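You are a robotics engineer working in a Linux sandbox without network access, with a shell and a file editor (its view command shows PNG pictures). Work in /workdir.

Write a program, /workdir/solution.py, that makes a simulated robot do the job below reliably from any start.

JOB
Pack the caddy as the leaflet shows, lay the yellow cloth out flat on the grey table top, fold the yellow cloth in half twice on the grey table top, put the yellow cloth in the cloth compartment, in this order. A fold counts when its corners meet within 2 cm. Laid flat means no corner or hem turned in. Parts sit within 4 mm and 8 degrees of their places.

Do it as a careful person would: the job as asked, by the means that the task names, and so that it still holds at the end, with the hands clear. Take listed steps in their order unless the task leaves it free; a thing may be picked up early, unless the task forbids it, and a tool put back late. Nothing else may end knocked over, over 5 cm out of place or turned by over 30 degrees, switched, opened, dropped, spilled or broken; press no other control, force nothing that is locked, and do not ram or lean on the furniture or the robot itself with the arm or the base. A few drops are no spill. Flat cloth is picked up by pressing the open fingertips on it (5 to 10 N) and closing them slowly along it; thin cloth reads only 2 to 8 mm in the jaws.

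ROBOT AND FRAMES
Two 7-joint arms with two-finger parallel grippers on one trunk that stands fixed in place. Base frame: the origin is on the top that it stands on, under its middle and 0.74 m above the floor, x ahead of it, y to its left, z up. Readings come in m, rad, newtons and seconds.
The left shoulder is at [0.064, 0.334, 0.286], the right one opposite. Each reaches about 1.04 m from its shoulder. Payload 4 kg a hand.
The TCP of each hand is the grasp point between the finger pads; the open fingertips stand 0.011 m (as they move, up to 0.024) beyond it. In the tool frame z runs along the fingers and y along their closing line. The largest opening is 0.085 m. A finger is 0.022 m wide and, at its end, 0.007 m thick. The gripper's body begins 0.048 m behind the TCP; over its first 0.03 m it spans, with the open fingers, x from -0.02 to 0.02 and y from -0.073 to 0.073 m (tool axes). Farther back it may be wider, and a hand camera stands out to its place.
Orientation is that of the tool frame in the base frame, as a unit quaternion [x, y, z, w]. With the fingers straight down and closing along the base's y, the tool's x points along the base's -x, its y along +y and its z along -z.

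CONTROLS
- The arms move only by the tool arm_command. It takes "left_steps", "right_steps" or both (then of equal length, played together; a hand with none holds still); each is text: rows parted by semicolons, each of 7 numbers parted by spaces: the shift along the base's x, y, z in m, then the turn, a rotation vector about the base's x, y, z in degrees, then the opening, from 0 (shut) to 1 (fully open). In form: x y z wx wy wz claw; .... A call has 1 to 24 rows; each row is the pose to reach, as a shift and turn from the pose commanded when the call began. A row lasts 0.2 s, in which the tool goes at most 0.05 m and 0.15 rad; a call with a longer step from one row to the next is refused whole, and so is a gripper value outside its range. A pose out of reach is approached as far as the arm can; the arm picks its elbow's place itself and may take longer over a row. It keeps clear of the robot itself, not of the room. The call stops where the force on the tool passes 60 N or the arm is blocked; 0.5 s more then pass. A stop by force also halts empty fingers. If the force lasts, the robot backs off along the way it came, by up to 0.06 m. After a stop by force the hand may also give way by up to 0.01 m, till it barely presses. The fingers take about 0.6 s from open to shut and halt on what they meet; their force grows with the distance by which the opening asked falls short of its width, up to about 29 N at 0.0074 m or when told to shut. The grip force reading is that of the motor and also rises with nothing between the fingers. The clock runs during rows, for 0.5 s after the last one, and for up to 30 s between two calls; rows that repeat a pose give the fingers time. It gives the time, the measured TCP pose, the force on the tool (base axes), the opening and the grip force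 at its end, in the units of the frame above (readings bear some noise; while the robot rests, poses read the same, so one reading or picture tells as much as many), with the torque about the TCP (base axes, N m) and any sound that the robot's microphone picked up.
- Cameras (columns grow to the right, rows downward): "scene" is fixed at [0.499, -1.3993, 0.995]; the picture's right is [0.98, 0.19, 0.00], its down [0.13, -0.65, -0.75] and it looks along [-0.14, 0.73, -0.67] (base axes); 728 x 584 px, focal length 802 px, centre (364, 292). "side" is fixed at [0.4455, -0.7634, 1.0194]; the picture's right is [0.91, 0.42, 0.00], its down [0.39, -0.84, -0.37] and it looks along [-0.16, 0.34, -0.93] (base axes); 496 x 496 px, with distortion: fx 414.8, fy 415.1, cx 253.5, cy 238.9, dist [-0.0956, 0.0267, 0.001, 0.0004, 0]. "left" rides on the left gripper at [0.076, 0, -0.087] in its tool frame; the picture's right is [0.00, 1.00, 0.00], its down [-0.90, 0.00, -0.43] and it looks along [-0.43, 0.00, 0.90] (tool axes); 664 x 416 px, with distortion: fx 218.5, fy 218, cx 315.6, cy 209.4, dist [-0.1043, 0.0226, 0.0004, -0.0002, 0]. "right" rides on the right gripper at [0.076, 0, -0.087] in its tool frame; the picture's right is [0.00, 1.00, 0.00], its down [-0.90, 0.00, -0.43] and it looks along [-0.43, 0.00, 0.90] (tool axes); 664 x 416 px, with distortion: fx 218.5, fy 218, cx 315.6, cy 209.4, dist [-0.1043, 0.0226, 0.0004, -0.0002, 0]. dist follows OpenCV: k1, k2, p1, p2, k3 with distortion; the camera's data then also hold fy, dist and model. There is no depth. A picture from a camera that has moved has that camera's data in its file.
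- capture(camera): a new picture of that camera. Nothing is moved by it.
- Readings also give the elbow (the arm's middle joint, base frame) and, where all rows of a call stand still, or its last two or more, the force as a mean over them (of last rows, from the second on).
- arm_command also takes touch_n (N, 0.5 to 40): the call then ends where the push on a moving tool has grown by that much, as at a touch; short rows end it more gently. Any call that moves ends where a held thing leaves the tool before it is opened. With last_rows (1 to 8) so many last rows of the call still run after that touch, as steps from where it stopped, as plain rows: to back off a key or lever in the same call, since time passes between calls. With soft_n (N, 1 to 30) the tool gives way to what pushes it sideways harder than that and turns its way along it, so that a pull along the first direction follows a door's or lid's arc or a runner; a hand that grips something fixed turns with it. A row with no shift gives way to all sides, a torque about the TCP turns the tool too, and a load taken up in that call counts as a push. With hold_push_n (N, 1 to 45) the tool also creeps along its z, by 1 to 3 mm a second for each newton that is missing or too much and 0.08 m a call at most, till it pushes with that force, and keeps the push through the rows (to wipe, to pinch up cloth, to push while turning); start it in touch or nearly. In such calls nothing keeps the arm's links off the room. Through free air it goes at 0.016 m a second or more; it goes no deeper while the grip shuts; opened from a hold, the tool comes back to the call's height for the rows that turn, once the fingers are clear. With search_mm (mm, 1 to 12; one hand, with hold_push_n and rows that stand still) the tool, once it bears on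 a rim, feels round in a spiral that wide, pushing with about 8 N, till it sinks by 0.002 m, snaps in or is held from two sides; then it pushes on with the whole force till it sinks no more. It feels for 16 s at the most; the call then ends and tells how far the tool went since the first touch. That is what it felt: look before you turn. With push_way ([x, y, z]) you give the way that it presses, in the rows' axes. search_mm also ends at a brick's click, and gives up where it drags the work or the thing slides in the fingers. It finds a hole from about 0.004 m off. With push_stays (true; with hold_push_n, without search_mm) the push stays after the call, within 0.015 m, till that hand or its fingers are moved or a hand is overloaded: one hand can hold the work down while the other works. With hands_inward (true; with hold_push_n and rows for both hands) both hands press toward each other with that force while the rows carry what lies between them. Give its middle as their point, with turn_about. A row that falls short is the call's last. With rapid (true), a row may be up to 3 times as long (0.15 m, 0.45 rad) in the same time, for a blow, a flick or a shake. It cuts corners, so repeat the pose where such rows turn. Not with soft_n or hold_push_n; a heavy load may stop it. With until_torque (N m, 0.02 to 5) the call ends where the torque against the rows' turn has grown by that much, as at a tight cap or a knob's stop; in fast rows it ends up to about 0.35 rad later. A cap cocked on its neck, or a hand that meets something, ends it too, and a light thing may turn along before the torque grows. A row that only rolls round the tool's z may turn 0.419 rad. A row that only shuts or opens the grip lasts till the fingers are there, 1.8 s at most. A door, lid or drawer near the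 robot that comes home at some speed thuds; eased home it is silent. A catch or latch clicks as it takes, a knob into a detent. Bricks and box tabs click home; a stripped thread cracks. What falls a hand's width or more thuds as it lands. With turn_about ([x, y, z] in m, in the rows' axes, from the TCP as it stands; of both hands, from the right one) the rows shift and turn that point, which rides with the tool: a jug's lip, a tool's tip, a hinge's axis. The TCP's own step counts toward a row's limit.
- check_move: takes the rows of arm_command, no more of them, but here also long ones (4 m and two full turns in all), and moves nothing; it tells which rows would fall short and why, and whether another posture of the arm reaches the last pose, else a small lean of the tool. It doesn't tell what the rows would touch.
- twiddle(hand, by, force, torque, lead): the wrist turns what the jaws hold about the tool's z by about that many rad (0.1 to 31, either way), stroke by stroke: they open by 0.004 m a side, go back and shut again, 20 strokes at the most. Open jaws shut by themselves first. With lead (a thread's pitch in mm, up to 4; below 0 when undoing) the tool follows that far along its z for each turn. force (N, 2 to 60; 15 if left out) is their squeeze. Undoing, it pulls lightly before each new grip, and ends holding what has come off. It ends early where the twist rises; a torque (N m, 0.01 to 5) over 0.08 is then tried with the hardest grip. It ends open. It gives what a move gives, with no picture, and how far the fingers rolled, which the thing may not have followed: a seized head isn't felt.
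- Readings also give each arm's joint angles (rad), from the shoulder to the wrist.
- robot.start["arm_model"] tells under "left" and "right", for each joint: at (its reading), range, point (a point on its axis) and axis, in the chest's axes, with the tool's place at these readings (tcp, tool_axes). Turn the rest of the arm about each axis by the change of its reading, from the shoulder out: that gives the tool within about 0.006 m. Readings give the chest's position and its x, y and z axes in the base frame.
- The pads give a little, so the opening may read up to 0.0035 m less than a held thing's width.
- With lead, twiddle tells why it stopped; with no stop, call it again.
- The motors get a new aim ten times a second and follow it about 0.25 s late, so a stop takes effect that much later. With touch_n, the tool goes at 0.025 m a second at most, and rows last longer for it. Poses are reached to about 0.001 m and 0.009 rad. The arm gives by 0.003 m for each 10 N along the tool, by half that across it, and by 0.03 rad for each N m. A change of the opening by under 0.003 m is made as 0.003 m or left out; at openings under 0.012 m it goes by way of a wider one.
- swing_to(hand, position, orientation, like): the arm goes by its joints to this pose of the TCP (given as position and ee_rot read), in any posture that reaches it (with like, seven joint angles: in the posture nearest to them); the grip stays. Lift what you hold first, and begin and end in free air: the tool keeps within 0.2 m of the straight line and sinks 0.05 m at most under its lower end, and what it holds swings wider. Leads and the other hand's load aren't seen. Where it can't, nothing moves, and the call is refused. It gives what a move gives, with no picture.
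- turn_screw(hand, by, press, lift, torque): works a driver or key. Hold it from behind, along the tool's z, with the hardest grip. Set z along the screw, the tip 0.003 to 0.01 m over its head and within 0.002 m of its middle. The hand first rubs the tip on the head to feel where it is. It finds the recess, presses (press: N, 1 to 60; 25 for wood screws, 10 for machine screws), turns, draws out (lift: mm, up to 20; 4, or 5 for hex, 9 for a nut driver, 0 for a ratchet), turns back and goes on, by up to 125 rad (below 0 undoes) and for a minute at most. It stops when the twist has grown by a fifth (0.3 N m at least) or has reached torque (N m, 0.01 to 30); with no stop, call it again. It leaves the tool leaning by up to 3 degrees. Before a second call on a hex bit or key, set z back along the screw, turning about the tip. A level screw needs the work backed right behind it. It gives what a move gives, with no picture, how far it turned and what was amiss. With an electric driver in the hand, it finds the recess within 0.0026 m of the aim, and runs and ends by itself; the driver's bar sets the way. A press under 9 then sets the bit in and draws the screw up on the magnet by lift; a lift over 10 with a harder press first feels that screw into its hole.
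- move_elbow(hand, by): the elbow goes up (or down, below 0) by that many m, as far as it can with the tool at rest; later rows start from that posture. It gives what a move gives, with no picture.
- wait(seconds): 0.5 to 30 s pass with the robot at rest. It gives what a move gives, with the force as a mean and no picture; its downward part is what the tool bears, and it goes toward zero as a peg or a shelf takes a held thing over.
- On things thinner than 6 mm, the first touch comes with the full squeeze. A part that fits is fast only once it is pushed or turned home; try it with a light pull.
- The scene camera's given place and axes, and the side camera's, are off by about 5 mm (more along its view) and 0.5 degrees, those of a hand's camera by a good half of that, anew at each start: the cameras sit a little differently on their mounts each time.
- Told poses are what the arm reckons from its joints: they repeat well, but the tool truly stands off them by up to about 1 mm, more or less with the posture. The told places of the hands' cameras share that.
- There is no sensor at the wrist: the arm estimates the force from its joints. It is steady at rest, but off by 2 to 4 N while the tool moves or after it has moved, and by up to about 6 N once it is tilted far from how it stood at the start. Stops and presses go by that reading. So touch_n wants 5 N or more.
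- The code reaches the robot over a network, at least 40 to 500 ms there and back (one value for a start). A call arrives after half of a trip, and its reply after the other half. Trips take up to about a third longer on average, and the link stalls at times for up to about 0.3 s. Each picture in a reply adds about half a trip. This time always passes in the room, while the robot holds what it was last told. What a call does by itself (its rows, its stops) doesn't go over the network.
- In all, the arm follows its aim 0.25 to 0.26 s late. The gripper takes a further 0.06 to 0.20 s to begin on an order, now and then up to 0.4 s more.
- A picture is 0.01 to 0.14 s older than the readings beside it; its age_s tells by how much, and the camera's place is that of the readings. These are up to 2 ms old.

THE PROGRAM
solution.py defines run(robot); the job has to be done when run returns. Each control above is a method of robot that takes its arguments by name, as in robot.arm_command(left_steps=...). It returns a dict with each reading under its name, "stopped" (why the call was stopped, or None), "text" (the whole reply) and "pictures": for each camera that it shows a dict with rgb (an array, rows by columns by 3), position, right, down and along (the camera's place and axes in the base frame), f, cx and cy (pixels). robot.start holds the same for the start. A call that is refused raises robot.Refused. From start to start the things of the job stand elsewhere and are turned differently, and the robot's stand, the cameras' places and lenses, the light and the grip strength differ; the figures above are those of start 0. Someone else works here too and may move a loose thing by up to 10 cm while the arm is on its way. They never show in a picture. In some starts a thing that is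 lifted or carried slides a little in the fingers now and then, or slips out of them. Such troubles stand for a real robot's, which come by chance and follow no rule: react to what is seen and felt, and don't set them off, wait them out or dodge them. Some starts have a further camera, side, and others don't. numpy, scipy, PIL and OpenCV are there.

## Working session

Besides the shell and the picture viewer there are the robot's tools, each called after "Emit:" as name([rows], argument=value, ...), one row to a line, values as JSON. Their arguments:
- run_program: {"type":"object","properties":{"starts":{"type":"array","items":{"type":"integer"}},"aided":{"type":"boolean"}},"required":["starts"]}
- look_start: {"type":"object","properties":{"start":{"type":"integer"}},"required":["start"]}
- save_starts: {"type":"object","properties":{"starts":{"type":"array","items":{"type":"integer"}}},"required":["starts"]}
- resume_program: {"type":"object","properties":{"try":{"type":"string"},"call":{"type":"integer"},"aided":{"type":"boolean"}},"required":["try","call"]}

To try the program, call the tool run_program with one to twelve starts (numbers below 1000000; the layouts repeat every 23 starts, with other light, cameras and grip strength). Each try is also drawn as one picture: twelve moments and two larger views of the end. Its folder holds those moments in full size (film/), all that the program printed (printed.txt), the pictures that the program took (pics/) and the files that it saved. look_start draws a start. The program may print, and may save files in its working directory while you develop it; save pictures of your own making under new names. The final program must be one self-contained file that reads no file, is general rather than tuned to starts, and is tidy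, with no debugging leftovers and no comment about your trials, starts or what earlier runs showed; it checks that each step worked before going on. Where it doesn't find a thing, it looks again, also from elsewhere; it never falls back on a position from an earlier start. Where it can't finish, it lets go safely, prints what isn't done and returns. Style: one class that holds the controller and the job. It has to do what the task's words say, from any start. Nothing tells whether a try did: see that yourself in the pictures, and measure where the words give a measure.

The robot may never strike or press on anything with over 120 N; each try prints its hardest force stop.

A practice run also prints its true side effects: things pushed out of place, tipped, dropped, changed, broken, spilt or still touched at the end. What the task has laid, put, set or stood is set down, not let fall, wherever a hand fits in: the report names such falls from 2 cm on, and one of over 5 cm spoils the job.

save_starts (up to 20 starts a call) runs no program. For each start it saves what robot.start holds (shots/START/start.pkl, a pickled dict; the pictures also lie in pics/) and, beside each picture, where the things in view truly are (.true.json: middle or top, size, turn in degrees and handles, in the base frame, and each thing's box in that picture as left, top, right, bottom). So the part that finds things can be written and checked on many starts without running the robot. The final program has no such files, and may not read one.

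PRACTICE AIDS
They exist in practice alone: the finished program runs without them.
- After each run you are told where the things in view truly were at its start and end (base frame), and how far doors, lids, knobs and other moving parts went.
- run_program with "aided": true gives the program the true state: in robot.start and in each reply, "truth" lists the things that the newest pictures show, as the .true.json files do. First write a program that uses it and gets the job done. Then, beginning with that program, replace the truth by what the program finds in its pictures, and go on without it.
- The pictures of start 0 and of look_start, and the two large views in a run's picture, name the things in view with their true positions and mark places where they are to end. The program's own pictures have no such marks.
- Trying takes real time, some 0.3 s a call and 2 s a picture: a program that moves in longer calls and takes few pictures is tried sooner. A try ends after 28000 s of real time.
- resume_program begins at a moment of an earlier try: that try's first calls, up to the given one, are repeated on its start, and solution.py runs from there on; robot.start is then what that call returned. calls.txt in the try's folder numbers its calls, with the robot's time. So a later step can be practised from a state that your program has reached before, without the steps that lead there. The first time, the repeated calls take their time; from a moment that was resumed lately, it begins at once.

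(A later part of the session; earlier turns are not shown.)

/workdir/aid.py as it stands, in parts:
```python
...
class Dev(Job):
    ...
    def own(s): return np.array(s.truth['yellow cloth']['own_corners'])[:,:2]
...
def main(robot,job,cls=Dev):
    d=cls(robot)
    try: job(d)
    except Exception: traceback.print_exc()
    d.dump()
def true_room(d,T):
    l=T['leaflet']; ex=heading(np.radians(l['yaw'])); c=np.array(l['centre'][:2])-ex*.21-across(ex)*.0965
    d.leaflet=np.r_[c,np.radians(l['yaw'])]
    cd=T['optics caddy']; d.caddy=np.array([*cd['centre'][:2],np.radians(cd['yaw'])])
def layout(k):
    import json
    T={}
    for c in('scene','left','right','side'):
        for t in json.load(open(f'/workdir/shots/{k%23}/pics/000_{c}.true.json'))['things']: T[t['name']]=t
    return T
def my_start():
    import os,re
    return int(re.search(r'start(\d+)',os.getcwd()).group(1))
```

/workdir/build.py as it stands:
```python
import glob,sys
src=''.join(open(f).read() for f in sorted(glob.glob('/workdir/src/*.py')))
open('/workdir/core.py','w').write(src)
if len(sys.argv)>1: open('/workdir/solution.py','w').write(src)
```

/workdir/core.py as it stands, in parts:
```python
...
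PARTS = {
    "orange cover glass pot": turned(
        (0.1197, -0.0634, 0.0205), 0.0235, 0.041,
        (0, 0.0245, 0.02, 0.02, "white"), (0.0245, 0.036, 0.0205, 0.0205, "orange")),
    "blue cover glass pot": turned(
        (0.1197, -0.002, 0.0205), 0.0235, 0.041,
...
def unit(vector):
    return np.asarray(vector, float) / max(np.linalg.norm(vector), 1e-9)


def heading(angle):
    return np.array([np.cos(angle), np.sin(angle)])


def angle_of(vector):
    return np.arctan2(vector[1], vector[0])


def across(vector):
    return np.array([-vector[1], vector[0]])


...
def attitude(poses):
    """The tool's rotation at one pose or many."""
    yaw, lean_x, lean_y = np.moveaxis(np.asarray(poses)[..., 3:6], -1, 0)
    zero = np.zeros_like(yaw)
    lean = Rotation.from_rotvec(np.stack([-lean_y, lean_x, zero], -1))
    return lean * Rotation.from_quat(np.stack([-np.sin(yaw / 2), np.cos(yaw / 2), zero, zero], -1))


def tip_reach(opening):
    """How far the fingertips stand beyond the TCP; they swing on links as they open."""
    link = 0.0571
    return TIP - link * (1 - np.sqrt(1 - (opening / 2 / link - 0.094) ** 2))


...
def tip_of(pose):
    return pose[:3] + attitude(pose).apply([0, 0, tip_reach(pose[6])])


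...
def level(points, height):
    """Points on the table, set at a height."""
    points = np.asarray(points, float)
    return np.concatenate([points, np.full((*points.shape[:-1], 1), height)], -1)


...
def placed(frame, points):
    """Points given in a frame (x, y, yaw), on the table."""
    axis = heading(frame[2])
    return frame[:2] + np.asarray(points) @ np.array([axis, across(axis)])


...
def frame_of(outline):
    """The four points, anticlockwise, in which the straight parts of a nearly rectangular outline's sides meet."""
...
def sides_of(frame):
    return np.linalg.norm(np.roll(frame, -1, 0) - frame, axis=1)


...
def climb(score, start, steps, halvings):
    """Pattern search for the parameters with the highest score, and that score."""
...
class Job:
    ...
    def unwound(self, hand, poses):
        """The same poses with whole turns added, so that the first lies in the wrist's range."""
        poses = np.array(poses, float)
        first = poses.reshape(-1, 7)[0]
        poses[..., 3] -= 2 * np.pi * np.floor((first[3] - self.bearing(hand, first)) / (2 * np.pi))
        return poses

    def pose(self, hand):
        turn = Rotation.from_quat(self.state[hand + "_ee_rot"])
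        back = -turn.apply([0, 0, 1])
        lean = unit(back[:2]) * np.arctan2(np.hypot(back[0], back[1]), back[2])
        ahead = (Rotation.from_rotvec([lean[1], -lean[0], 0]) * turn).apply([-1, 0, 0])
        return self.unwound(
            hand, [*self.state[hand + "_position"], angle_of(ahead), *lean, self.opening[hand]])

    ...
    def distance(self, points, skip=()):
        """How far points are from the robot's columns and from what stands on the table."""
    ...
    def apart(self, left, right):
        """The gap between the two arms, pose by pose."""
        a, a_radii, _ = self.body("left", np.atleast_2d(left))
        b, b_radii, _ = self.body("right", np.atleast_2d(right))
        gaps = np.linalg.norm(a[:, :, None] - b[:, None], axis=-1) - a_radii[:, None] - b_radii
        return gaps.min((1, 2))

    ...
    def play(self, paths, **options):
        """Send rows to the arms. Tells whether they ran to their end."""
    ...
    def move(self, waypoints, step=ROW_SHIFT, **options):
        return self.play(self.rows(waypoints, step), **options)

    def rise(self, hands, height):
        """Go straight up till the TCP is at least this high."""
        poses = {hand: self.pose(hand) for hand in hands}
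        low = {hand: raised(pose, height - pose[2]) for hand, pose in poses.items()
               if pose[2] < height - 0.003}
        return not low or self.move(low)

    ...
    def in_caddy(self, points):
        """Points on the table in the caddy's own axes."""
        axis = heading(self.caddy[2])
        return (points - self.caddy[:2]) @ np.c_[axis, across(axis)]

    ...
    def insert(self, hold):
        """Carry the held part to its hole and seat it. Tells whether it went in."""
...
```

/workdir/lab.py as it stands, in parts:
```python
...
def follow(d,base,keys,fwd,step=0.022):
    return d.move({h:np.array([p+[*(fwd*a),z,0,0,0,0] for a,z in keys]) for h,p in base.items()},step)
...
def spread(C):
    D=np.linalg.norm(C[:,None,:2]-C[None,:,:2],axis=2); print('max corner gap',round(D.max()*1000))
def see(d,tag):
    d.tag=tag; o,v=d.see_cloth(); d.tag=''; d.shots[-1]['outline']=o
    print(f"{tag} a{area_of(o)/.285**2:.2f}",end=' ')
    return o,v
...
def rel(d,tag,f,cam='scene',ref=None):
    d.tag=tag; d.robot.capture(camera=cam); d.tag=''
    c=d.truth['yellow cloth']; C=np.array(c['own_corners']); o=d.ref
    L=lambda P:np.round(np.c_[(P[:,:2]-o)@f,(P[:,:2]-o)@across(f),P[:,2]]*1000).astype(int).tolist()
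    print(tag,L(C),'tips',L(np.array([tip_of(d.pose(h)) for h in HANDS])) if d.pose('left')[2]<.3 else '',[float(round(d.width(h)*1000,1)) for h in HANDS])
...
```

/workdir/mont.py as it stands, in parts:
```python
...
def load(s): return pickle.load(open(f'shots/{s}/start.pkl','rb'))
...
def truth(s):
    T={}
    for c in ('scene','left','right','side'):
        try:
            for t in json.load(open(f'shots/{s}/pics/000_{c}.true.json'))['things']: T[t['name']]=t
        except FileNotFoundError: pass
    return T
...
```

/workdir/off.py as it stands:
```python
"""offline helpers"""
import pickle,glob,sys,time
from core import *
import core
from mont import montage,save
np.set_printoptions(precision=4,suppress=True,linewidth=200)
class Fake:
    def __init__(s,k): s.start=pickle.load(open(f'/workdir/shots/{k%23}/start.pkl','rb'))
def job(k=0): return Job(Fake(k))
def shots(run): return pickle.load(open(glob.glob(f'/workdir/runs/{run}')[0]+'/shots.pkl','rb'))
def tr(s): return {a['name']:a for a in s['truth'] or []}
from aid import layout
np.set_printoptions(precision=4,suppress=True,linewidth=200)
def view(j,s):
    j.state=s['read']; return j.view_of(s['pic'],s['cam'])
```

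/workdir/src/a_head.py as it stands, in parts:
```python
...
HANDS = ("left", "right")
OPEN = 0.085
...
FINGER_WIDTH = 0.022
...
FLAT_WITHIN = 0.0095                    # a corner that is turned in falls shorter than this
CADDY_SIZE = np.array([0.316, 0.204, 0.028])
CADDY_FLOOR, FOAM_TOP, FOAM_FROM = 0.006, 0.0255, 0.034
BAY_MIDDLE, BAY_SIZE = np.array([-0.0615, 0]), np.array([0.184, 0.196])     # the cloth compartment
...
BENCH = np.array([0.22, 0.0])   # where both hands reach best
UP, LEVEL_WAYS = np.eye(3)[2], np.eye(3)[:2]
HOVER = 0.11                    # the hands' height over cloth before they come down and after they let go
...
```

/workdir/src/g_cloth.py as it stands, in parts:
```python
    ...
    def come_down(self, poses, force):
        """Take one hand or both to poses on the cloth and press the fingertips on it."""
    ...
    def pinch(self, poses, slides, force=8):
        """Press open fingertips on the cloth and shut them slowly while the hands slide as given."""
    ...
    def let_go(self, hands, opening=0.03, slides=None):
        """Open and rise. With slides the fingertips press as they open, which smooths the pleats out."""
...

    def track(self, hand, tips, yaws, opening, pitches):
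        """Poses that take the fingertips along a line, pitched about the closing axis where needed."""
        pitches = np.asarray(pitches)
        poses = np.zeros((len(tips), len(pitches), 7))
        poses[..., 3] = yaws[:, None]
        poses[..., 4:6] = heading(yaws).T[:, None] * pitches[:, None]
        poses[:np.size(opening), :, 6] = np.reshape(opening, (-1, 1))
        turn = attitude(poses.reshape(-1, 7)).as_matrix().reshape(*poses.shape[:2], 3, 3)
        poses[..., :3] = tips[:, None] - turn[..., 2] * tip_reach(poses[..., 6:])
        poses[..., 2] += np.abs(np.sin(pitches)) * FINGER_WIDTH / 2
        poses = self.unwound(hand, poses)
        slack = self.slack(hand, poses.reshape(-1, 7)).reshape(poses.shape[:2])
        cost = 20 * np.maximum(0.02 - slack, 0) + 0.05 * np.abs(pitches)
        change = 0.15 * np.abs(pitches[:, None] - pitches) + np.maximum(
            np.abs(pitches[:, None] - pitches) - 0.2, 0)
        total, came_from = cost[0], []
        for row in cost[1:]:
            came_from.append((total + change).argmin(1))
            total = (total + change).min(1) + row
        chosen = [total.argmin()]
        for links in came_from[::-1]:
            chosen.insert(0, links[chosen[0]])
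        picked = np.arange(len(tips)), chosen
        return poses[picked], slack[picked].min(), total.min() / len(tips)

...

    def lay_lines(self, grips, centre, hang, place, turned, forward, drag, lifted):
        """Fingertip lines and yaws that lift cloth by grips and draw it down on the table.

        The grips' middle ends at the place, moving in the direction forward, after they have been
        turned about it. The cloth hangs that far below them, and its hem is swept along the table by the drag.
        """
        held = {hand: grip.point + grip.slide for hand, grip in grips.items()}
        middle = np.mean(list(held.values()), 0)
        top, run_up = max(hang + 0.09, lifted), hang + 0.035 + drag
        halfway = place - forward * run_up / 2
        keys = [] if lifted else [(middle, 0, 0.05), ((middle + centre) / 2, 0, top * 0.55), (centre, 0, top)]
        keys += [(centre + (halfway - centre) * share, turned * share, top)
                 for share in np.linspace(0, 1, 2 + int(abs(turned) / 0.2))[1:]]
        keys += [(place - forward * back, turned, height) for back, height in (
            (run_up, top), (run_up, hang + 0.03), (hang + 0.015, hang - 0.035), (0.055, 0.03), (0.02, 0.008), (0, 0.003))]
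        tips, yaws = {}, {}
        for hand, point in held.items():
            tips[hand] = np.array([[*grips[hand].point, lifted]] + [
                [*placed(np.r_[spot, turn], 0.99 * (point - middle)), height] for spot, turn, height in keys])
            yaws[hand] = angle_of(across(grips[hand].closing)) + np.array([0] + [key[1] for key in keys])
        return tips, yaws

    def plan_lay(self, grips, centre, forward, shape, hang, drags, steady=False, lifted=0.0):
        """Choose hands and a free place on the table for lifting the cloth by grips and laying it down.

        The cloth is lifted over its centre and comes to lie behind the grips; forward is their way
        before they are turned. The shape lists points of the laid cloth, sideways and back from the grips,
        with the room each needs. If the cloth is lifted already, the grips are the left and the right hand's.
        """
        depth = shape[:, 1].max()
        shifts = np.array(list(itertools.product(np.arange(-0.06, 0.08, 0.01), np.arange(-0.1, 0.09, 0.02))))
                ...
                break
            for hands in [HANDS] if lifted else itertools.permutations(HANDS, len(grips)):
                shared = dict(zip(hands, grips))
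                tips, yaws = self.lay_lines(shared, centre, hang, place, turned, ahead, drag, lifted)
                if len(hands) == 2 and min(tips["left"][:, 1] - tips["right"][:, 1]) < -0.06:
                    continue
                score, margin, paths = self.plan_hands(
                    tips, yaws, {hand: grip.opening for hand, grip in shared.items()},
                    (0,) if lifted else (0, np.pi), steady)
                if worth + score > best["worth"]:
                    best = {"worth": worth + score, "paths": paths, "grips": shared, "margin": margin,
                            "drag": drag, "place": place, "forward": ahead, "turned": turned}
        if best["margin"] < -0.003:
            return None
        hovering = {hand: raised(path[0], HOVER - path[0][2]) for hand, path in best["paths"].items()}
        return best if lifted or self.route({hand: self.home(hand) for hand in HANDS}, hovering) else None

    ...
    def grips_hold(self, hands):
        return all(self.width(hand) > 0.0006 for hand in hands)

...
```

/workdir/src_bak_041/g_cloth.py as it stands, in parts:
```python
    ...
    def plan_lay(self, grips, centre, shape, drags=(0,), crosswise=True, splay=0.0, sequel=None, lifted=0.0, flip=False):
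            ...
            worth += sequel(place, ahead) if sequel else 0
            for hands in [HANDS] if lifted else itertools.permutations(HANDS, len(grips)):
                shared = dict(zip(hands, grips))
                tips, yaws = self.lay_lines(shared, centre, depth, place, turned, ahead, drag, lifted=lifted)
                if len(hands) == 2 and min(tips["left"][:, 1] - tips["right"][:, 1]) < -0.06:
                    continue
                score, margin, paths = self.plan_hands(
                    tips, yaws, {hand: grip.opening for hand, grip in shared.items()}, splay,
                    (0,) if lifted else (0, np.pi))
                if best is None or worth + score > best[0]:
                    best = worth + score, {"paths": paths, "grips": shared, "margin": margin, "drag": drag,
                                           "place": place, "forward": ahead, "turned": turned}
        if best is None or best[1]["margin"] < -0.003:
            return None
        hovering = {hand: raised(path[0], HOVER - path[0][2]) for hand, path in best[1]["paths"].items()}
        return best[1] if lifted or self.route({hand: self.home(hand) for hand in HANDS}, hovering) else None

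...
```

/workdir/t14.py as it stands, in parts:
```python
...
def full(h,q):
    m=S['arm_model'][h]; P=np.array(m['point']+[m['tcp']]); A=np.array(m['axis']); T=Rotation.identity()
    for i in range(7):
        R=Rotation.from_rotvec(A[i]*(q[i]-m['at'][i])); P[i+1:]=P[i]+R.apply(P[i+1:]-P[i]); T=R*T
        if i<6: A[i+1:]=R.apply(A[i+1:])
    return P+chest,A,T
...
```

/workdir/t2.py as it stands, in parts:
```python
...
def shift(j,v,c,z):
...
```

```bash
cd /workdir && python3 - <<'E'
s=open('src/g_cloth.py').read()
old=s[s.index("    def track("):s.index("    def lay_lines")]
new='''    def tracks(self, hand, tips, yaws, opening, steady):
        """Ways to take the fingertips along a line, pitched about the closing axis: poses, margin and cost.

        A steady hand keeps one pitch all the way; any other changes it as little as it can.
        """
        pitches = np.linspace(-0.6, 0.6, 13 if steady else 9)
        poses = np.zeros((len(tips), len(pitches), 7))
        poses[..., 3] = yaws[:, None]
        poses[..., 4:6] = heading(yaws).T[:, None] * pitches[:, None]
        poses[:np.size(opening), :, 6] = np.reshape(opening, (-1, 1))
        turn = attitude(poses.reshape(-1, 7)).as_matrix().reshape(*poses.shape[:2], 3, 3)
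        poses[..., :3] = tips[:, None] - turn[..., 2] * tip_reach(poses[..., 6:])
        poses[..., 2] += np.abs(np.sin(pitches)) * FINGER_WIDTH / 2
        poses = self.unwound(hand, poses)
        slack = self.slack(hand, poses.reshape(-1, 7)).reshape(poses.shape[:2])
        if steady:
            return list(zip(poses.transpose(1, 0, 2), slack.min(0), 0.02 * np.abs(pitches) + 0.08 * pitches ** 2))
        cost = 20 * np.maximum(0.02 - slack, 0) + 0.05 * np.abs(pitches)
        change = 0.15 * np.abs(pitches[:, None] - pitches) + np.maximum(
            np.abs(pitches[:, None] - pitches) - 0.2, 0)
        total, came_from = cost[0], []
        for row in cost[1:]:
            came_from.append((total + change).argmin(1))
            total = (total + change).min(1) + row
        chosen = [total.argmin()]
        for links in came_from[::-1]:
            chosen.insert(0, links[chosen[0]])
        picked = np.arange(len(tips)), chosen
        return [(poses[picked], slack[picked].min(), 0.02 * total.min() / len(tips))]

    def plan_hands(self, tips, yaws, openings, flips=(0, np.pi), steady=False):
        """The best poses for hands whose fingertips are to follow lines, with their worth and their margin.

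        Each hand may be turned by one of the flips.
        """
        def worth(choice, margin):
            return min(margin, 0.02, 0.004 + margin / 3 if steady else 1) + 2 * min(margin, 0) - sum(option[2] for option in choice)

        options = [[option for flip in flips for option in self.tracks(hand, tips[hand], yaws[hand] + flip, openings[hand], steady)]
                   for hand in tips]
        choices = [(choice, min(option[1] for option in choice)) for choice in itertools.product(*options)]
        best = -np.inf, -np.inf, None
        for choice, margin in sorted(choices, key=lambda item: -worth(*item)):
            if worth(choice, margin) <= best[0] or best[2] and margin < -0.003:
                break
            paths = {hand: option[0] for hand, option in zip(tips, choice)}
            if len(paths) == 2:
                margin = min(margin, self.apart(paths["left"], paths["right"]).min())
            best = max(best, (worth(choice, margin), margin, paths), key=lambda plan: plan[0])
        return best

'''
s=s.replace(old,new)
s=s.replace("def plan_lay(self, grips, centre, forward, shape, hang, drags, steady=False, lifted=0.0):","def plan_lay(self, grips, centre, forward, shape, hang, drags, lifted=0.0):")
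s=s.replace("(0,) if lifted else (0, np.pi), steady)","(0,) if lifted else (0, np.pi))")
open('src/g_cloth.py','w').write(s)
s=open('src/a_head.py').read()
s=s.replace("CADDY_SIZE =","FLAP, PINCH = 0.025, 0.034              # how much of a hem the fingers take, and their opening for it\nCADDY_SIZE =",1)
open('src/a_head.py','w').write(s)
E
cat > src/i_fold.py <<'E'

    # ---- Folding and stowing ----

    def plan_fold(self, frame, layers):
        """The best plan to carry the first two corners of a frame over to the other two, with its worth and margin."""
        forward, line = unit(frame[2:].sum(0) - frame[:2].sum(0)), unit(frame[1] - frame[0])
        inset = 0.009 + 0.003 * layers
        lines = []
        for corner, target, inward in ((frame[0], frame[3], line), (frame[1], frame[2], -line)):
            start, end = corner + FLAP * forward + inset * inward, target - (FLAP + self.SHORT) * forward + inset * inward
            arc = [[*(start + (end - start) * share), height] for share, height in (
                (0.03, 0.025), (0.2, 0.07), (0.5, 0.097), (0.8, 0.073), (0.96, 0.035), (1, 0.003 + 0.004 * layers))]
            lines.append(np.array([[*(start - forward * PINCH / 2), 0], *arc, [*(end + 0.005 * forward), 0]]))
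        yaws = dict.fromkeys(HANDS, np.full(8, angle_of(across(forward))))
        openings = dict.fromkeys(HANDS, [PINCH, *[0] * 6, 0.06])
        worth, margin, paths = max((self.plan_hands(dict(zip(hands, lines)), yaws, openings, steady=True)
                                    for hands in (HANDS, HANDS[::-1])), key=lambda plan: plan[0])
        return {"worth": worth, "margin": margin, "paths": paths, "forward": forward}

    def moved(self, frame, shift):
        """A frame shifted by x and y and turned about its middle."""
        return placed(np.r_[frame.mean(0), 0] + shift, frame - frame.mean(0))

    def room_for(self, frames):
        """The least distance of the rims of frames from what stands on the table."""
        frames = np.asarray(frames)
        return self.distance(level(np.linspace(frames, np.roll(frames, 1, -2), 9), 0.0)).min()

    def place_for_fold(self, frame, layers):
        """The shift and turn that bring a frame to where its fold is best made, and the worth of that."""
        def worth(shift):
            room = self.room_for([self.moved(frame, shift * share) for share in np.linspace(0.2, 1, 9)])
            return (self.plan_fold(self.moved(frame, shift), layers)["worth"] + min(room - 0.005, 0)
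                    - 0.01 * np.linalg.norm(shift * (1, 1, 0.1)))

        turn = (np.pi - angle_of(frame[1] - frame[0])) % np.pi
        starts = [np.r_[FOLD_SPOT - frame.mean(0), angle] for angle in (turn, turn - np.pi) if abs(angle) < 2.2]
        return climb(worth, max([np.zeros(3), *starts], key=worth), (0.02, 0.02, 0.15), 2)

    def slide(self, frame, shift):
        """Press open fingers on the middle of the cloth and shift and turn it on the table."""
        count = 2 + int(np.linalg.norm(shift * (1, 1, 0.15)) / 0.012)
        track = np.r_[frame.mean(0), 0] + np.outer(np.linspace(0, 1, count), shift)
        _, margin, paths = max((self.plan_hands(
            {hand: level(track[:, :2], 0)}, {hand: track[:, 2] + angle_of(frame[1] - frame[0])}, {hand: [OPEN] * count},
            steady=True) for hand in HANDS), key=lambda plan: plan[0])
        (hand, path), = paths.items()
        if margin > 0 and self.come_down({hand: path[0]}, 6):
            self.play({hand: path - path[0] + self.pose(hand)}, hold_push_n=6)
            self.cloth = track[-1:, :2]

    def turn_over(self, plan):
        """Pinch a hem at its two corners, carry it over to the far hem and smooth it down there."""
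        forward = plan["forward"]
        held = self.pinch({hand: path[0] for hand, path in plan["paths"].items()}, dict.fromkeys(HANDS, forward * PINCH / 2))
        self.trace("pinched")
        if held:
            self.follow(plan, slice(1, -1), 0.02)
            held = self.grips_hold(HANDS)
        self.trace("down")
        self.move({hand: [self.pose(hand) + np.r_[forward * gap / 2, 0, 0, 0, 0, gap] for gap in (0.012, 0.024, 0.024)]
                   for hand in HANDS})
        self.rise(HANDS, HOVER)
        self.trace("off")
        if held:
            self.spread({hand: path[-2] + np.r_[-0.025 * forward, np.zeros(5)] - (0, 0, tip_of(path[-2])[2] - tip_of(path[0])[2], 0, 0, 0, 0)
                         for hand, path in plan["paths"].items()}, forward, 0.06)
        return held

    def plan_stow(self, frame):
        """A plan to lift the folded cloth by the first corner of its frame and to lay it into its compartment."""
        middle, inward = frame.mean(0), unit(frame[2] - frame[0])
        start, reach = frame[0] + self.STOW_FLAP * inward, np.linalg.norm(frame[0] - middle) - self.STOW_FLAP
        bay, plans = placed(self.caddy, BAY_MIDDLE), []
        for quarter in range(4):
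            ahead = heading(self.caddy[2] + np.pi / 4 + quarter * np.pi / 2)
            turned = (angle_of(ahead) - angle_of(-inward) + np.pi) % (2 * np.pi) - np.pi
            end = bay + reach * ahead
            keys = [(start - inward * self.STOW_OPENING / 2, 0, 0), (start, 0, 0.03), (middle, 0, 0.12), (middle, 0, 0.22)]
            keys += [(middle + (end - 0.19 * ahead - middle) * share, turned * share, 0.22) for share in np.linspace(0, 1, 9)[1:]]
            keys += [(end - back * ahead, turned, height + CADDY_FLOOR) for back, height in self.STOW_KEYS]
            worth, margin, paths = self.plan_hands(
                {"right": np.array([[*spot, height] for spot, _, height in keys])},
                {"right": angle_of(across(inward)) + np.array([key[1] for key in keys])}, {"right": self.STOW_OPENING}, steady=True)
            plans.append({"worth": worth, "margin": margin, "paths": paths, "inward": inward, "forward": ahead})
        return max(plans, key=lambda plan: plan["worth"])

    def stow(self, frame):
        plan = self.plan_stow(frame)
        print("stow margin", round(plan["margin"], 3), np.round(plan["paths"]["right"][0][3:6], 2))
        if not self.pinch({"right": plan["paths"]["right"][0]}, {"right": plan["inward"] * self.STOW_OPENING / 2}):
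            return self.let_go(["right"])
        self.follow(plan, slice(1, -4), 0.025)
        self.trace("hang")
        self.follow(plan, slice(-4, None), 0.02)
        self.trace("down")
        self.cloth = placed(self.caddy, BAY_MIDDLE)[None]
        self.move({"right": [self.pose("right") + np.r_[plan["forward"] * gap / 2, 0, 0, 0, 0, gap] for gap in (0.012, 0.024, 0.024)]})
        self.rise(["right"], HOVER)
E
sed -i 's/^UP, LEVEL_WAYS/FOLD_SPOT = np.array([0.21, -0.06])     # where both hands can work side by side\nUP, LEVEL_WAYS/' src/a_head.py
python3 build.py; cat >> lab.py <<'E'
class F(Dev):
    SHORT=.002; STOW_FLAP=.04; STOW_OPENING=.045; STOW_KEYS=((.17,.18),(.13,.125),(.045,.035),(0,.01)); f=np.array([1.,0]); ref=np.zeros(2)
    def trace(s,tag): rel(s,' '+tag,s.f)
    def axes(s,fr): s.ref=fr.mean(0); s.f=unit(fr[2:].sum(0)-fr[:2].sum(0))
def gap(d):
    C=np.array(d.truth['yellow cloth']['own_corners']); D=np.linalg.norm(C[:,None]-C,axis=2); return np.sort(np.round(D[np.triu_indices(4,1)]*1000)).astype(int).tolist()
def fold(d,o,layers,tag):
    for _ in range(3):
        fr=frame_of(o); frames=[np.roll(fr,k,0) for k in range(4) if sides_of(np.roll(fr,k,0))[1]>.2]
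        t=time.time(); fr,plan=max(((q,d.plan_fold(q,layers)) for q in frames),key=lambda x:x[1]['worth'])
        print(f"worth {plan['worth']:.3f} margin {plan['margin']:.3f}",end=' ')
        if plan['worth']>0.0 and plan['margin']>.002: break
        fr,(shift,w)=max(((q,d.place_for_fold(q,layers)) for q in frames),key=lambda x:x[1][1])
        print('slide',shift,round(w,3),f'{time.time()-t:.0f}s'); d.axes(fr); d.trace('before'); print(gap(d))
        d.slide(fr,shift); o,v=see(d,'slid'); print('off by',frame_of(o).mean(0)-fr.mean(0)-shift[:2],np.round(sides_of(frame_of(o))*1000),gap(d))
    d.axes(fr); print(np.round(d.f,2),[round(float(np.hypot(*p[0][4:6])),2) for p in plan['paths'].values()]); d.trace('flat')
    d.turn_over(plan); d.cloth=(d.ref+.07*d.f)[None]
    o,v=see(d,tag); d.trace('end'); print(np.round(sides_of(frame_of(o))*1000),gap(d),'call',d.robot.n); return o
def stow(d,o):
    fr=frame_of(o); K=d.own().mean(0); fr=np.roll(fr,-np.linalg.norm(fr-K,axis=1).argmin(),0)
    d.ref=placed(d.caddy,BAY_MIDDLE); d.f=heading(d.caddy[2]); d.stow(fr); o,v=see(d,'bay'); d.trace('end'); print(np.round(d.in_caddy(frame_of(o))*1000-BAY_MIDDLE*1000).tolist(),gap(d))
E
cat > solution.py <<'E'
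import sys; sys.path.insert(0,'/workdir')
from lab import *
def job(d):
    true_room(d,layout(my_start())); d.cloth=np.array([[.23,-.02]])
    o,v=see(d,'S0')
    o=fold(d,o,1,'S1'); o=fold(d,o,2,'S2'); stow(d,o)
def run(robot): main(robot,job,F)
E
SKIP=1 python3 dryrun.py 14 041/1:6 R:.281,.281,-13 R:.281,.281,0 R:.281,.281,0 R:.281,.143,-3 R:.143,.281,-3 R:.143,.143,-3 | cut -c1-150
```

```text
S0 a0.97 worth -0.008 margin 0.002 slide [-0.01  0.01  0.  ] -0.005 2s
 before [[168, -75, 1], [170, 23, 1], [136, 147, 1], [228, 32, 1]] tips  [85.0, 85.0]
[58, 98, 122, 129, 147, 225]
slid a0.97 off by [ 0.01 -0.01] [281. 281. 281. 281.] [58, 98, 122, 129, 147, 225]
worth -0.015 margin -0.000 slide [-0.01 -0.05  0.  ] -0.017 2s
 before [[147, -111, 1], [171, -16, 1], [166, 113, 1], [229, -20, 1]] tips  [85.0, 85.0]
[58, 98, 122, 129, 147, 225]
slid a0.97 off by [0.01 0.05] [281. 281. 281. 281.] [58, 98, 122, 129, 147, 225]
worth -0.015 margin -0.000 slide [-0.01 -0.05  0.  ] -0.017 2s
 before [[147, -111, 1], [171, -16, 1], [166, 113, 1], [229, -20, 1]] tips  [85.0, 85.0]
[58, 98, 122, 129, 147, 225]
slid a0.49 off by [0.01 0.05] [281. 143. 281. 143.] [58, 98, 122, 129, 147, 225]
[ 0. -1.] [0.2, 0.2]
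 flat [[147, -111, 1], [171, -16, 1], [166, 113, 1], [229, -20, 1]] tips  [85.0, 85.0]
 pinched [[147, -111, 1], [171, -16, 1], [166, 113, 1], [229, -20, 1]] tips [[-129, -115, 10], [129, -115, 10]] [2.0, 2.0]
 down [[147, -111, 1], [171, -16, 1], [166, 113, 1], [229, -20, 1]] tips [[-128, 114, 9], [128, 114, 9]] [2.0, 2.0]
 off [[147, -111, 1], [171, -16, 1], [166, 113, 1], [229, -20, 1]] tips [[-128, 126, 87], [128, 126, 87]] [24.0, 24.0]
S1 a0.49  end [[147, -111, 1], [171, -16, 1], [166, 113, 1], [229, -20, 1]] tips  [60.0, 60.0]
[143. 281. 143. 281.] [58, 98, 122, 129, 147, 225] call 52
worth -0.038 margin -0.005 slide [-0.     -0.04    0.0524] 0.002 3s
 before [[-153, 103, 1], [-172, 7, 1], [-160, -122, 1], [-230, 8, 1]] tips  [60.0, 60.0]
[58, 98, 122, 129, 147, 225]
slid a0.25 off by [0.   0.04] [143. 143. 143. 143.] [58, 98, 122, 129, 147, 225]Traceback (most recent call last):
  File "/workdir/aid.py", line 40, in main
    try: job(d)
         ~~~^^^
  File "/workdir/solution.py", line 6, in job
    o=fold(d,o,1,'S1'); o=fold(d,o,2,'S2'); stow(d,o)
                          ~~~~^^^^^^^^^^^^
  File "/workdir/lab.py", line 112, in fold
    t=time.time(); fr,plan=max(((q,d.plan_fold(q,layers)) for q in frames),key=lambda x:x[1]['worth'])
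                           ~~~^^^^^^^^^^^^^^^^^^^^^^^^^^^^^^^^^^^^^^^^^^^^^^^^^^^^^^^^^^^^^^^^^^^^^^^^
ValueError: max() iterable argument is empty
```

```bash
cd /workdir && python3 - <<'E'
s=open('lab.py').read()
s=s.replace("        if plan['worth']>0.0 and plan['margin']>.002: break\n","        if plan['worth']>0.002: break\n")
s=s.replace("        print('slide',shift","        if w<plan['worth']+.004: break\n        print('slide',shift")
open('lab.py','w').write(s)
E
cat > t22.py <<'E'
from off import *
from aid import true_room
rng=np.random.default_rng(0)
rect=lambda c,t,w,h:placed(np.r_[c,t],np.array([(1,1),(-1,1),(-1,-1),(1,-1)])*(w/2,h/2))
for k in range(int(sys.argv[1]),23,2):
    J=job(k); true_room(J,layout(k)); J.packed=list(PARTS); J.SHORT=.002;J.STOW_FLAP=.04; J.STOW_OPENING=.045; J.STOW_KEYS=((.17,.18),(.13,.125),(.045,.035),(0,.01))
    fr=rect(np.array([.21,-.01])+rng.normal(0,(.01,.02)),rng.uniform(-.3,.3),.281,.281); print(k,end=' ')
    for layers in(1,2):
        t=time.time(); frames=[np.roll(fr,i,0) for i in range(4) if sides_of(np.roll(fr,i,0))[1]>.2]
        q,(sh,w)=max(((q,J.place_for_fold(q,layers)) for q in frames),key=lambda x:x[1][1])
        room=J.room_for([J.moved(q,sh*s) for s in np.linspace(.2,1,9)]); q=J.moved(q,sh); p=J.plan_fold(q,layers)
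        print(f"{np.round(q.mean(0),2)} t{np.degrees(sh[2]):.0f} f{np.degrees(angle_of(p['forward'])):.0f} room{room*1000:.0f} m{p['margin']*1000:.0f}",[round(float(np.hypot(*x[0][4:6])),1) for x in p['paths'].values()],f'{time.time()-t:.0f}s',end=' | ')
        fr=np.array([(q[0]+q[3])/2,(q[1]+q[2])/2,q[2],q[3]])
    P=[J.plan_stow(np.roll(fr,-i,0)) for i in(2,3)]
    print([(round(p['margin']*1000),round(float(np.hypot(*p['paths']['right'][0][4:6])),1)) for p in P])
E
(python3 t22.py 0 > /tmp/a.txt & python3 t22.py 1 > /tmp/b.txt; wait); sort -n /tmp/a.txt /tmp/b.txt
```

```text
0 [ 0.25 -0.05] t16 f90 room26 m29 [0.1, 0.0] 4s | [ 0.25 -0.01] t64 f-116 room42 m8 [0.1, 0.1] 5s | [(24, 0.1), (38, 0.1)]
1 [ 0.27 -0.05] t7 f81 room18 m31 [0.1, 0.0] 5s | [ 0.25 -0.01] t-64 f107 room40 m8 [0.1, 0.1] 5s | [(37, 0.0), (37, 0.0)]
2 [ 0.24 -0.05] t-14 f90 room10 m22 [0.1, 0.0] 3s | [ 0.24 -0.04] t73 f-107 room23 m8 [0.1, 0.1] 4s | [(27, 0.3), (35, 0.1)]
3 [ 0.26 -0.04] t-14 f90 room8 m15 [0.0, 0.0] 3s | [ 0.26 -0.01] t60 f-120 room40 m8 [0.1, 0.1] 5s | [(34, 0.1), (38, 0.1)]
4 [ 0.23 -0.04] t3 f94 room4 m18 [0.1, 0.0] 3s | [ 0.23 -0.05] t77 f-99 room17 m8 [0.1, 0.1] 3s | [(16, 0.4), (38, 0.1)]
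5 [ 0.24 -0.05] t-1 f90 room17 m22 [0.1, 0.0] 3s | [ 0.24 -0.04] t69 f-111 room31 m8 [0.1, 0.1] 5s | [(37, 0.3), (39, 0.2)]
6 [ 0.24 -0.06] t17 f-90 room10 m23 [0.0, 0.1] 3s | [ 0.22 -0.06] t90 f90 room5 m8 [0.1, 0.1] 3s | [(37, 0.0), (37, 0.0)]
7 [ 0.26 -0.06] t13 f-94 room16 m29 [0.0, 0.1] 3s | [ 0.25 -0.13] t-73 f-77 room10 m8 [0.1, 0.1] 5s | [(23, 0.4), (36, 0.0)]
8 [ 0.27 -0.09] t-8 f-90 room9 m38 [0.0, 0.1] 4s | [ 0.27 -0.16] t-47 f-47 room32 m8 [0.1, 0.1] 6s | [(38, 0.1), (37, 0.0)]
9 [ 0.3  -0.05] t-16 f81 room6 m30 [0.0, 0.0] 4s | [ 0.28 -0.02] t-64 f107 room24 m8 [0.1, 0.1] 5s | [(37, 0.0), (37, 0.0)]
10 [ 0.2  -0.04] t4 f-84 room6 m5 [0.0, 0.1] 2s | [ 0.21 -0.07] t-96 f-90 room6 m8 [0.1, 0.1] 2s | [(-26, 0.4), (21, 0.1)]
11 [ 0.24 -0.05] t-1 f90 room11 m19 [0.1, 0.0] 3s | [ 0.25 -0.01] t64 f-116 room36 m8 [0.1, 0.1] 4s | [(24, 0.1), (38, 0.1)]
12 [ 0.22 -0.04] t16 f90 room9 m12 [0.1, 0.0] 2s | [ 0.23 -0.04] t81 f81 room16 m8 [0.1, 0.1] 3s | [(31, 0.0), (37, 0.0)]
13 [ 0.25 -0.06] t21 f-86 room25 m30 [0.0, 0.1] 4s | [ 0.26 -0.13] t-56 f-51 room23 m8 [0.1, 0.1] 7s | [(28, 0.1), (37, 0.0)]
14 [ 0.19 -0.06] t-9 f-94 room-7 m7 [0.0, 0.2] 3s | [ 0.21 -0.07] t-86 f-90 room9 m8 [0.1, 0.1] 3s | [(-26, 0.4), (32, 0.1)]
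15 [ 0.24 -0.06] t-5 f-90 room5 m23 [0.0, 0.1] 3s | [ 0.24 -0.11] t-86 f-86 room18 m8 [0.1, 0.1] 3s | [(3, 0.5), (38, 0.1)]
16 [ 0.26 -0.06] t-21 f-94 room23 m29 [0.0, 0.1] 3s | [ 0.25 -0.13] t-73 f-77 room10 m8 [0.1, 0.1] 4s | [(23, 0.4), (20, 0.0)]
17 [ 0.24 -0.05] t-17 f90 room8 m22 [0.1, 0.0] 3s | [ 0.24 -0.04] t69 f-111 room22 m8 [0.1, 0.1] 4s | [(37, 0.3), (39, 0.2)]
18 [ 0.24 -0.07] t-5 f-90 room10 m19 [0.0, 0.1] 2s | [ 0.23 -0.1 ] t81 f-99 room8 m8 [0.1, 0.1] 4s | [(-11, 0.5), (39, 0.2)]
19 [ 0.25 -0.04] t-1 f94 room12 m15 [0.0, 0.0] 3s | [ 0.25 -0.01] t60 f-116 room38 m8 [0.1, 0.1] 4s | [(24, 0.1), (38, 0.1)]
20 [ 0.25 -0.06] t17 f-86 room19 m31 [0.0, 0.1] 4s | [ 0.26 -0.13] t-56 f-51 room27 m8 [0.1, 0.1] 7s | [(28, 0.1), (37, 0.0)]
21 [ 0.25 -0.04] t17 f94 room19 m15 [0.0, 0.0] 4s | [ 0.25 -0.01] t60 f-116 room38 m8 [0.1, 0.1] 4s | [(24, 0.1), (38, 0.1)]
22 [ 0.21 -0.05] t11 f-86 room-2 m10 [0.0, 0.1] 2s | [ 0.22 -0.06] t-90 f-86 room19 m8 [0.1, 0.1] 3s | [(4, 0.6), (38, 0.1)]
```

Emit:
resume_program(try="012_start1", call=65, aided=true)

```text
start 1: the program ran to its end; ended at 235 s after 75 calls; force stops 0; side effects: none; picture: runs/050_start1/film.png
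truly, at the start (base frame, m): optics caddy middle [0.478, -0.413, 0.014], turned -44.0 degrees; air blower middle [0.458, -0.642, 0.049], turned -95.0 degrees; lens cleaner bottle middle [0.391, -0.681, 0.044], turned -72.0 degrees; swab tube middle [0.394, -0.546, 0.04], turned 126.0 degrees; lens brush middle [0.202, -0.426, 0.037], turned -111.0 degrees; magnifying loupe middle [0.222, -0.365, 0.022], turned 23.0 degrees; blue cover glass pot middle [0.315, -0.522, 0.018], turned 127.0 degrees; orange cover glass pot middle [0.558, -0.744, 0.018], turned -14.0 degrees; yellow cloth middle [0.204, -0.168, 0.019], its own corners [[0.109, -0.147, 0.001], [0.204, -0.171, 0.001], [0.333, -0.166, 0.001], [0.2, -0.229, 0.001]], 21% lying open; grey table top top [0.354, -0.212, 0.0], turned -45.0 degrees; cloth compartment top [0.433, -0.37, 0.006], turned -44.0 degrees; leaflet middle [0.634, -0.201, 0.133], turned -47.0 degrees
truly, at the end (base frame, m): optics caddy middle [0.478, -0.413, 0.014], turned -44.0 degrees; air blower middle [0.458, -0.642, 0.049], turned -95.0 degrees; lens cleaner bottle middle [0.391, -0.681, 0.044], turned -72.0 degrees; swab tube middle [0.394, -0.546, 0.04], turned 126.0 degrees; lens brush middle [0.202, -0.426, 0.037], turned -111.0 degrees; magnifying loupe middle [0.222, -0.365, 0.022], turned 23.0 degrees; blue cover glass pot middle [0.315, -0.522, 0.018], turned 127.0 degrees; orange cover glass pot middle [0.558, -0.744, 0.018], turned -14.0 degrees; yellow cloth middle [0.384, -0.418, 0.021], its own corners [[0.287, -0.346, 0.015], [0.311, -0.452, 0.029], [0.431, -0.295, 0.025], [0.39, -0.488, 0.001]], 31% lying open; grey table top top [0.354, -0.212, 0.0], turned -45.0 degrees; cloth compartment top [0.433, -0.37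, 0.006], turned -44.0 degrees; leaflet middle [0.634, -0.201, 0.133], turned -47.0 degrees
S0 a0.97 worth 0.004 margin 0.022 [0.03 1.  ] [0.2, 0.0]
 flat [[-141, 138, 6], [142, 130, 1], [144, -136, 3], [-140, -144, 4]] tips  [40.0, 85.2]
 pinched [[-111, 135, 0], [139, 130, 1], [140, -144, 5], [-114, -126, 13]] tips [[-118, 131, 4], [-114, -129, 3]] [1.6, 1.9]
 down [[114, 136, 10], [138, 131, 1], [147, -145, 5], [116, -122, 17]] tips [[113, 125, 9], [116, -125, 7]] [0.8, 1.9]
 off [[112, 139, 10], [138, 131, 1], [154, -144, 5], [123, -130, 23]] tips [[125, 125, 87], [127, -125, 87]] [24.0, 24.0]
S1 a0.51  end [[112, 140, 11], [140, 131, 1], [151, -147, 4], [146, -135, 3]] tips  [60.0, 83.3]
[149. 290. 140. 290.] [13, 30, 266, 277, 278, 290] call 26
worth -0.116 margin -0.034 slide [ 0.002 -0.076  1.107] 0.0 5s
 before [[144, -47, 11], [133, -73, 1], [-145, -67, 4], [-133, -63, 3]] tips  [60.0, 83.3]
[13, 30, 266, 277, 278, 290]
slid a0.52 off by [0.001 0.001] [150. 289. 141. 291.] [13, 31, 268, 279, 280, 292]
worth 0.002 margin 0.010 [-0.45 -0.89] [0.1, 0.1]
 flat [[143, -46, 11], [132, -73, 1], [-148, -65, 4], [-135, -61, 4]] tips  [85.2, 83.3]
 pinched [[141, -46, 11], [131, -73, 1], [-123, -59, 8], [-122, -63, 14]] tips [[-122, -54, 3], [-117, 53, 3]] [2.4, 1.9]
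 down [[148, -44, 8], [135, -71, 1], [115, -60, 18], [116, -60, 23]] tips [[116, -55, 13], [121, 57, 13]] [2.4, 1.6]
 off [[149, -46, 7], [135, -72, 1], [144, -62, 16], [147, -60, 10]] tips [[128, -61, 87], [132, 61, 87]] [24.4, 24.0]
S2 a0.27  end [[148, -50, 1], [132, -73, 1], [147, -67, 8], [145, -63, 4]] tips  [60.4, 85.2]
[152. 149. 147. 143.] [6, 15, 17, 17, 19, 29] call 58
stow margin 0.031 [ 4.97 -0.05  0.19]
 hang [[-123, -85, 18], [-36, -148, 21], [89, -93, 235], [47, -122, 5]] tips  [60.4, 2.4]
 down [[-122, -84, 14], [-32, -144, 30], [-47, 43, 31], [50, -115, 1]] tips  [60.4, 2.4]
bay a0.31  end [[-122, -84, 15], [-32, -144, 29], [-54, 52, 25], [50, -115, 1]] tips  [60.4, 85.2]
[[-139.0, -104.0], [23.0, -178.0], [91.0, -55.0], [-46.0, 36.0]] [91, 110, 153, 176, 198, 199]
```

```bash
cd /workdir && python3 pv.py 050 'S.|slid|bay| hang' right,scene 330 3 .17
```

```text
(no output)
```

View /workdir/v/a.png

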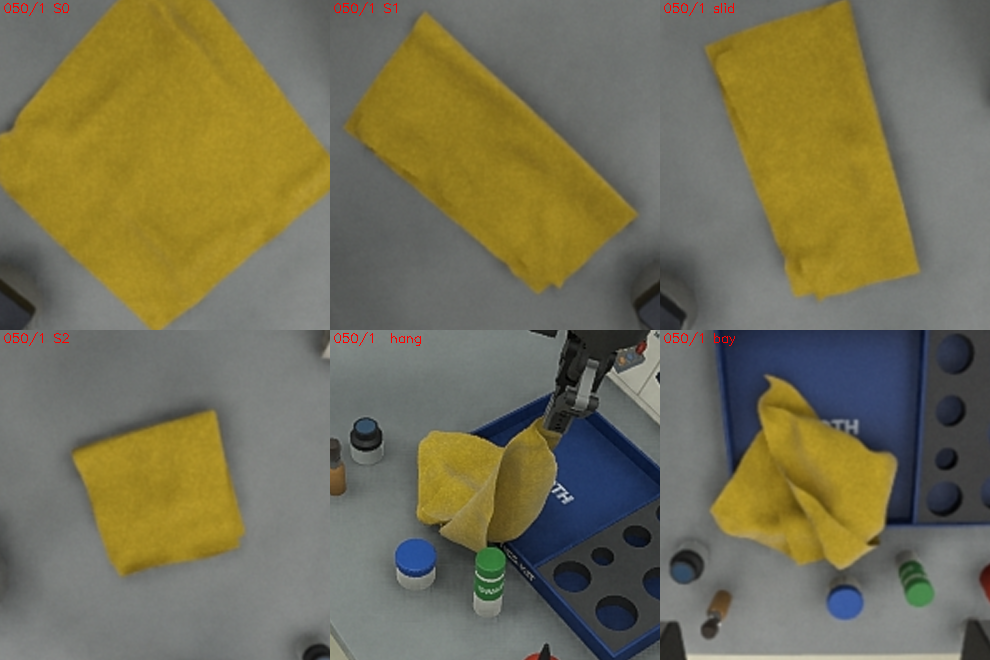

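```bash
cd /workdir && grep -v cap runs/050_start1/log.txt | cut -c1-88 | sed -n '/^\[59\]/,/^\[66\]/p';  grep -v cap runs/050_start1/log.txt | cut -c1-88 | sed -n '/^\[19\]/,/^\[23\]/p'; python3 - <<'E'
import pickle,cv2,numpy as np
S=pickle.load(open('/workdir/runs/050_start1/shots.pkl','rb'))
print([(i,s['tag']) for i,s in enumerate(S)])
s=[s for s in S if s['tag']=='S1'][-1]; im=np.array(s['pic']['rgb']); 
s0=[s for s in S if s['tag']=='S0'][-1]
def crop(s,P,R=36):
    p=s['pic']; P=np.array(P)-p['position']; z=P@p['along']; u=p['cx']+p['f']*(P@p['right'])/z; v=p['cy']+p['f']*(P@p['down'])/z
    return cv2.resize(cv2.getRectSubPix(np.array(p['rgb']),(2*R,2*R),(u,v)),(330,330),interpolation=cv2.INTER_CUBIC)
C=lambda s:[t for t in s['truth'] if t['name']=='yellow cloth'][0]['own_corners']
cv2.imwrite('/workdir/v/a.png',np.hstack([crop(s0,C(s0)[0]),crop(s,C(s)[0]),crop(s,C(s)[3])])[...,::-1])
E
```

```text
[59]  t=208 rt=2 l n=3 p=[0.299, 0.166, 0.3605] F=[3.3, 0.4, -0.8] w=0.0604 g=0.1 q=[0.9
[60]  t=210 rt=3 r n=10 p=[0.1316, -0.117, 0.1104] F=[-1.1, 1.0, 1.5] w=0.0456 g=0.1 q=[
[61]  t=212 rt=3 r n=4 p=[0.1316, -0.1175, 0.0274] F=[-0.9, 1.0, 3.6] w=0.0456 g=0.1 q=[
[62]  t=213 rt=4 r n=2 p=[0.1324, -0.1173, 0.0255] F=[-1.5, 0.3, 4.4] w=0.0456 g=0.0 q=[
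[63]  t=216 rt=15 r n=11 p=[0.1536, -0.1122, 0.0273] F=[-0.6, 0.3, 5.8] w=0.0024 g=4.8 q
[64]  t=217 rt=6 r n=2 p=[0.1541, -0.1121, 0.0296] F=[-1.6, 1.7, -0.1] w=0.0024 g=4.2 q=
[65]  t=221 rt=20 r n=18 p=[0.2713, -0.1963, 0.2448] F=[-2.2, 1.6, 0.2] w=0.0024 g=4.2 q
[66]  t=225 rt=21 r n=18 p=[0.4407, -0.4991, 0.2455] F=[-1.4, 1.4, 1.2] w=0.0024 g=4.3 q
[19]  t=132 rt=12 l n=9 p=[0.1218, 0.0926, 0.0221] F=[1.4, 0.3, 3.6] w=0.0604 g=0.6 q=[0
[19]  t=132 rt=12 r n=9 p=[0.3684, 0.0878, 0.0205] F=[-2.1, -1.0, 5.7] w=0.0612 g=1.7 q=
[20]  t=133 rt=3 l n=2 p=[0.1215, 0.0935, 0.1089] F=[2.0, 1.8, -1.7] w=0.06 g=0.0 q=[0.7
[20]  t=133 rt=3 r n=2 p=[0.3681, 0.088, 0.1085] F=[-1.5, 1.2, 1.0] w=0.0604 g=0.1 q=[1.
[21]  t=137 rt=5 l n=17 p=[0.2996, 0.1661, 0.3607] F=[2.2, -1.5, 0.0] w=0.06 g=0.0 q=[0.
[21]  t=137 rt=5 r n=17 p=[0.3469, -0.3739, 0.3602] F=[-1.2, 1.9, -0.4] w=0.0604 g=0.0 q
[22] swing t=140 rt=3 r n=1 p=[0.3469, -0.3741, 0.3608] F=[-2.2, -1.3, 0.8] w=0.0604 g=0
[23]  t=141 rt=1 l n=3 p=[0.2992, 0.1658, 0.3593] F=[1.9, -0.3, -0.4] w=0.06 g=0.0 q=[0.
[(0, 'S0'), (1, ' flat'), (2, ' pinched'), (3, ' down'), (4, ' off'), (5, 'S1'), (6, ' end'), (7, ' before'), (8, 'slid'), (9, ' flat'), (10, ' pinched'), (11, ' down'), (12, ' off'), (13, 'S2'), (14, ' end'), (15, ' hang'), (16, ' down'), (17, 'bay'), (18, ' end')]
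```

View /workdir/v/a.png

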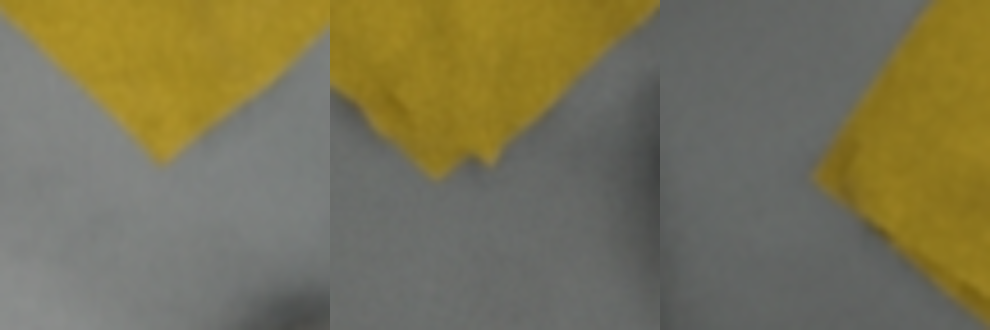

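```bash
cd /workdir; tail -3 runs/050_start1/calls.txt; wc -l runs/050_start1/calls.txt; ls -l --time-style=full-iso runs/04[6-9]_start1/film.png runs/050_start1/film.png runs/050_start1/solution.py | cut -c30-; grep -h "n=[78] \|n=9 \|n=1[0-4] " runs/045_start*/log.txt | grep -o "w=0.00[0-9]* g=[0-9.]*" | awk -F'[= ]' '{k=sprintf("%.4f",$2); n[k]++; if($4<8) lo[k]++} END{for(k in n) print k,n[k],lo[k]+0}' | sort | tr '\n' ';'
```

```text
138 234.5 s arm_command
139 234.6 s capture
140 234.8 s capture
140 runs/050_start1/calls.txt
278 1970-01-01 00:00:00.000000000 +0000 runs/046_start1/film.png
719 1970-01-01 00:00:00.000000000 +0000 runs/047_start1/film.png
746 1970-01-01 00:00:00.000000000 +0000 runs/048_start1/film.png
108 1970-01-01 00:00:00.000000000 +0000 runs/049_start1/film.png
732 1970-01-01 00:00:00.000000000 +0000 runs/050_start1/film.png
248 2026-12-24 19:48:22.826804362 +0000 runs/050_start1/solution.py
0.0014 3 0;0.0015 41 2;0.0016 32 0;0.0017 6 0;0.0019 40 1;0.0020 221 0;0.0021 90 0;0.0022 24 0;0.0023 8 4;0.0024 35 3;0.0025 22 6;0.0027 11 2;0.0028 4 0;0.0029 11 0;0.0032 10 1;0.0036 4 0;0.0037 4 0;0.0040 3 0;0.0044 1 0;0.0053 3 0;0.0055 1 0;0.0064 1 0;0.0065 1 0;0.0072 1 1;0.0076 2 1;0.0077 1 0;0.0081 3 3;0.0083 1 0;0.0084 4 3;0.0086 2 1;0.0088 1 1;0.0092 2 0;0.0094 4 0;0.0097 2 0;
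```

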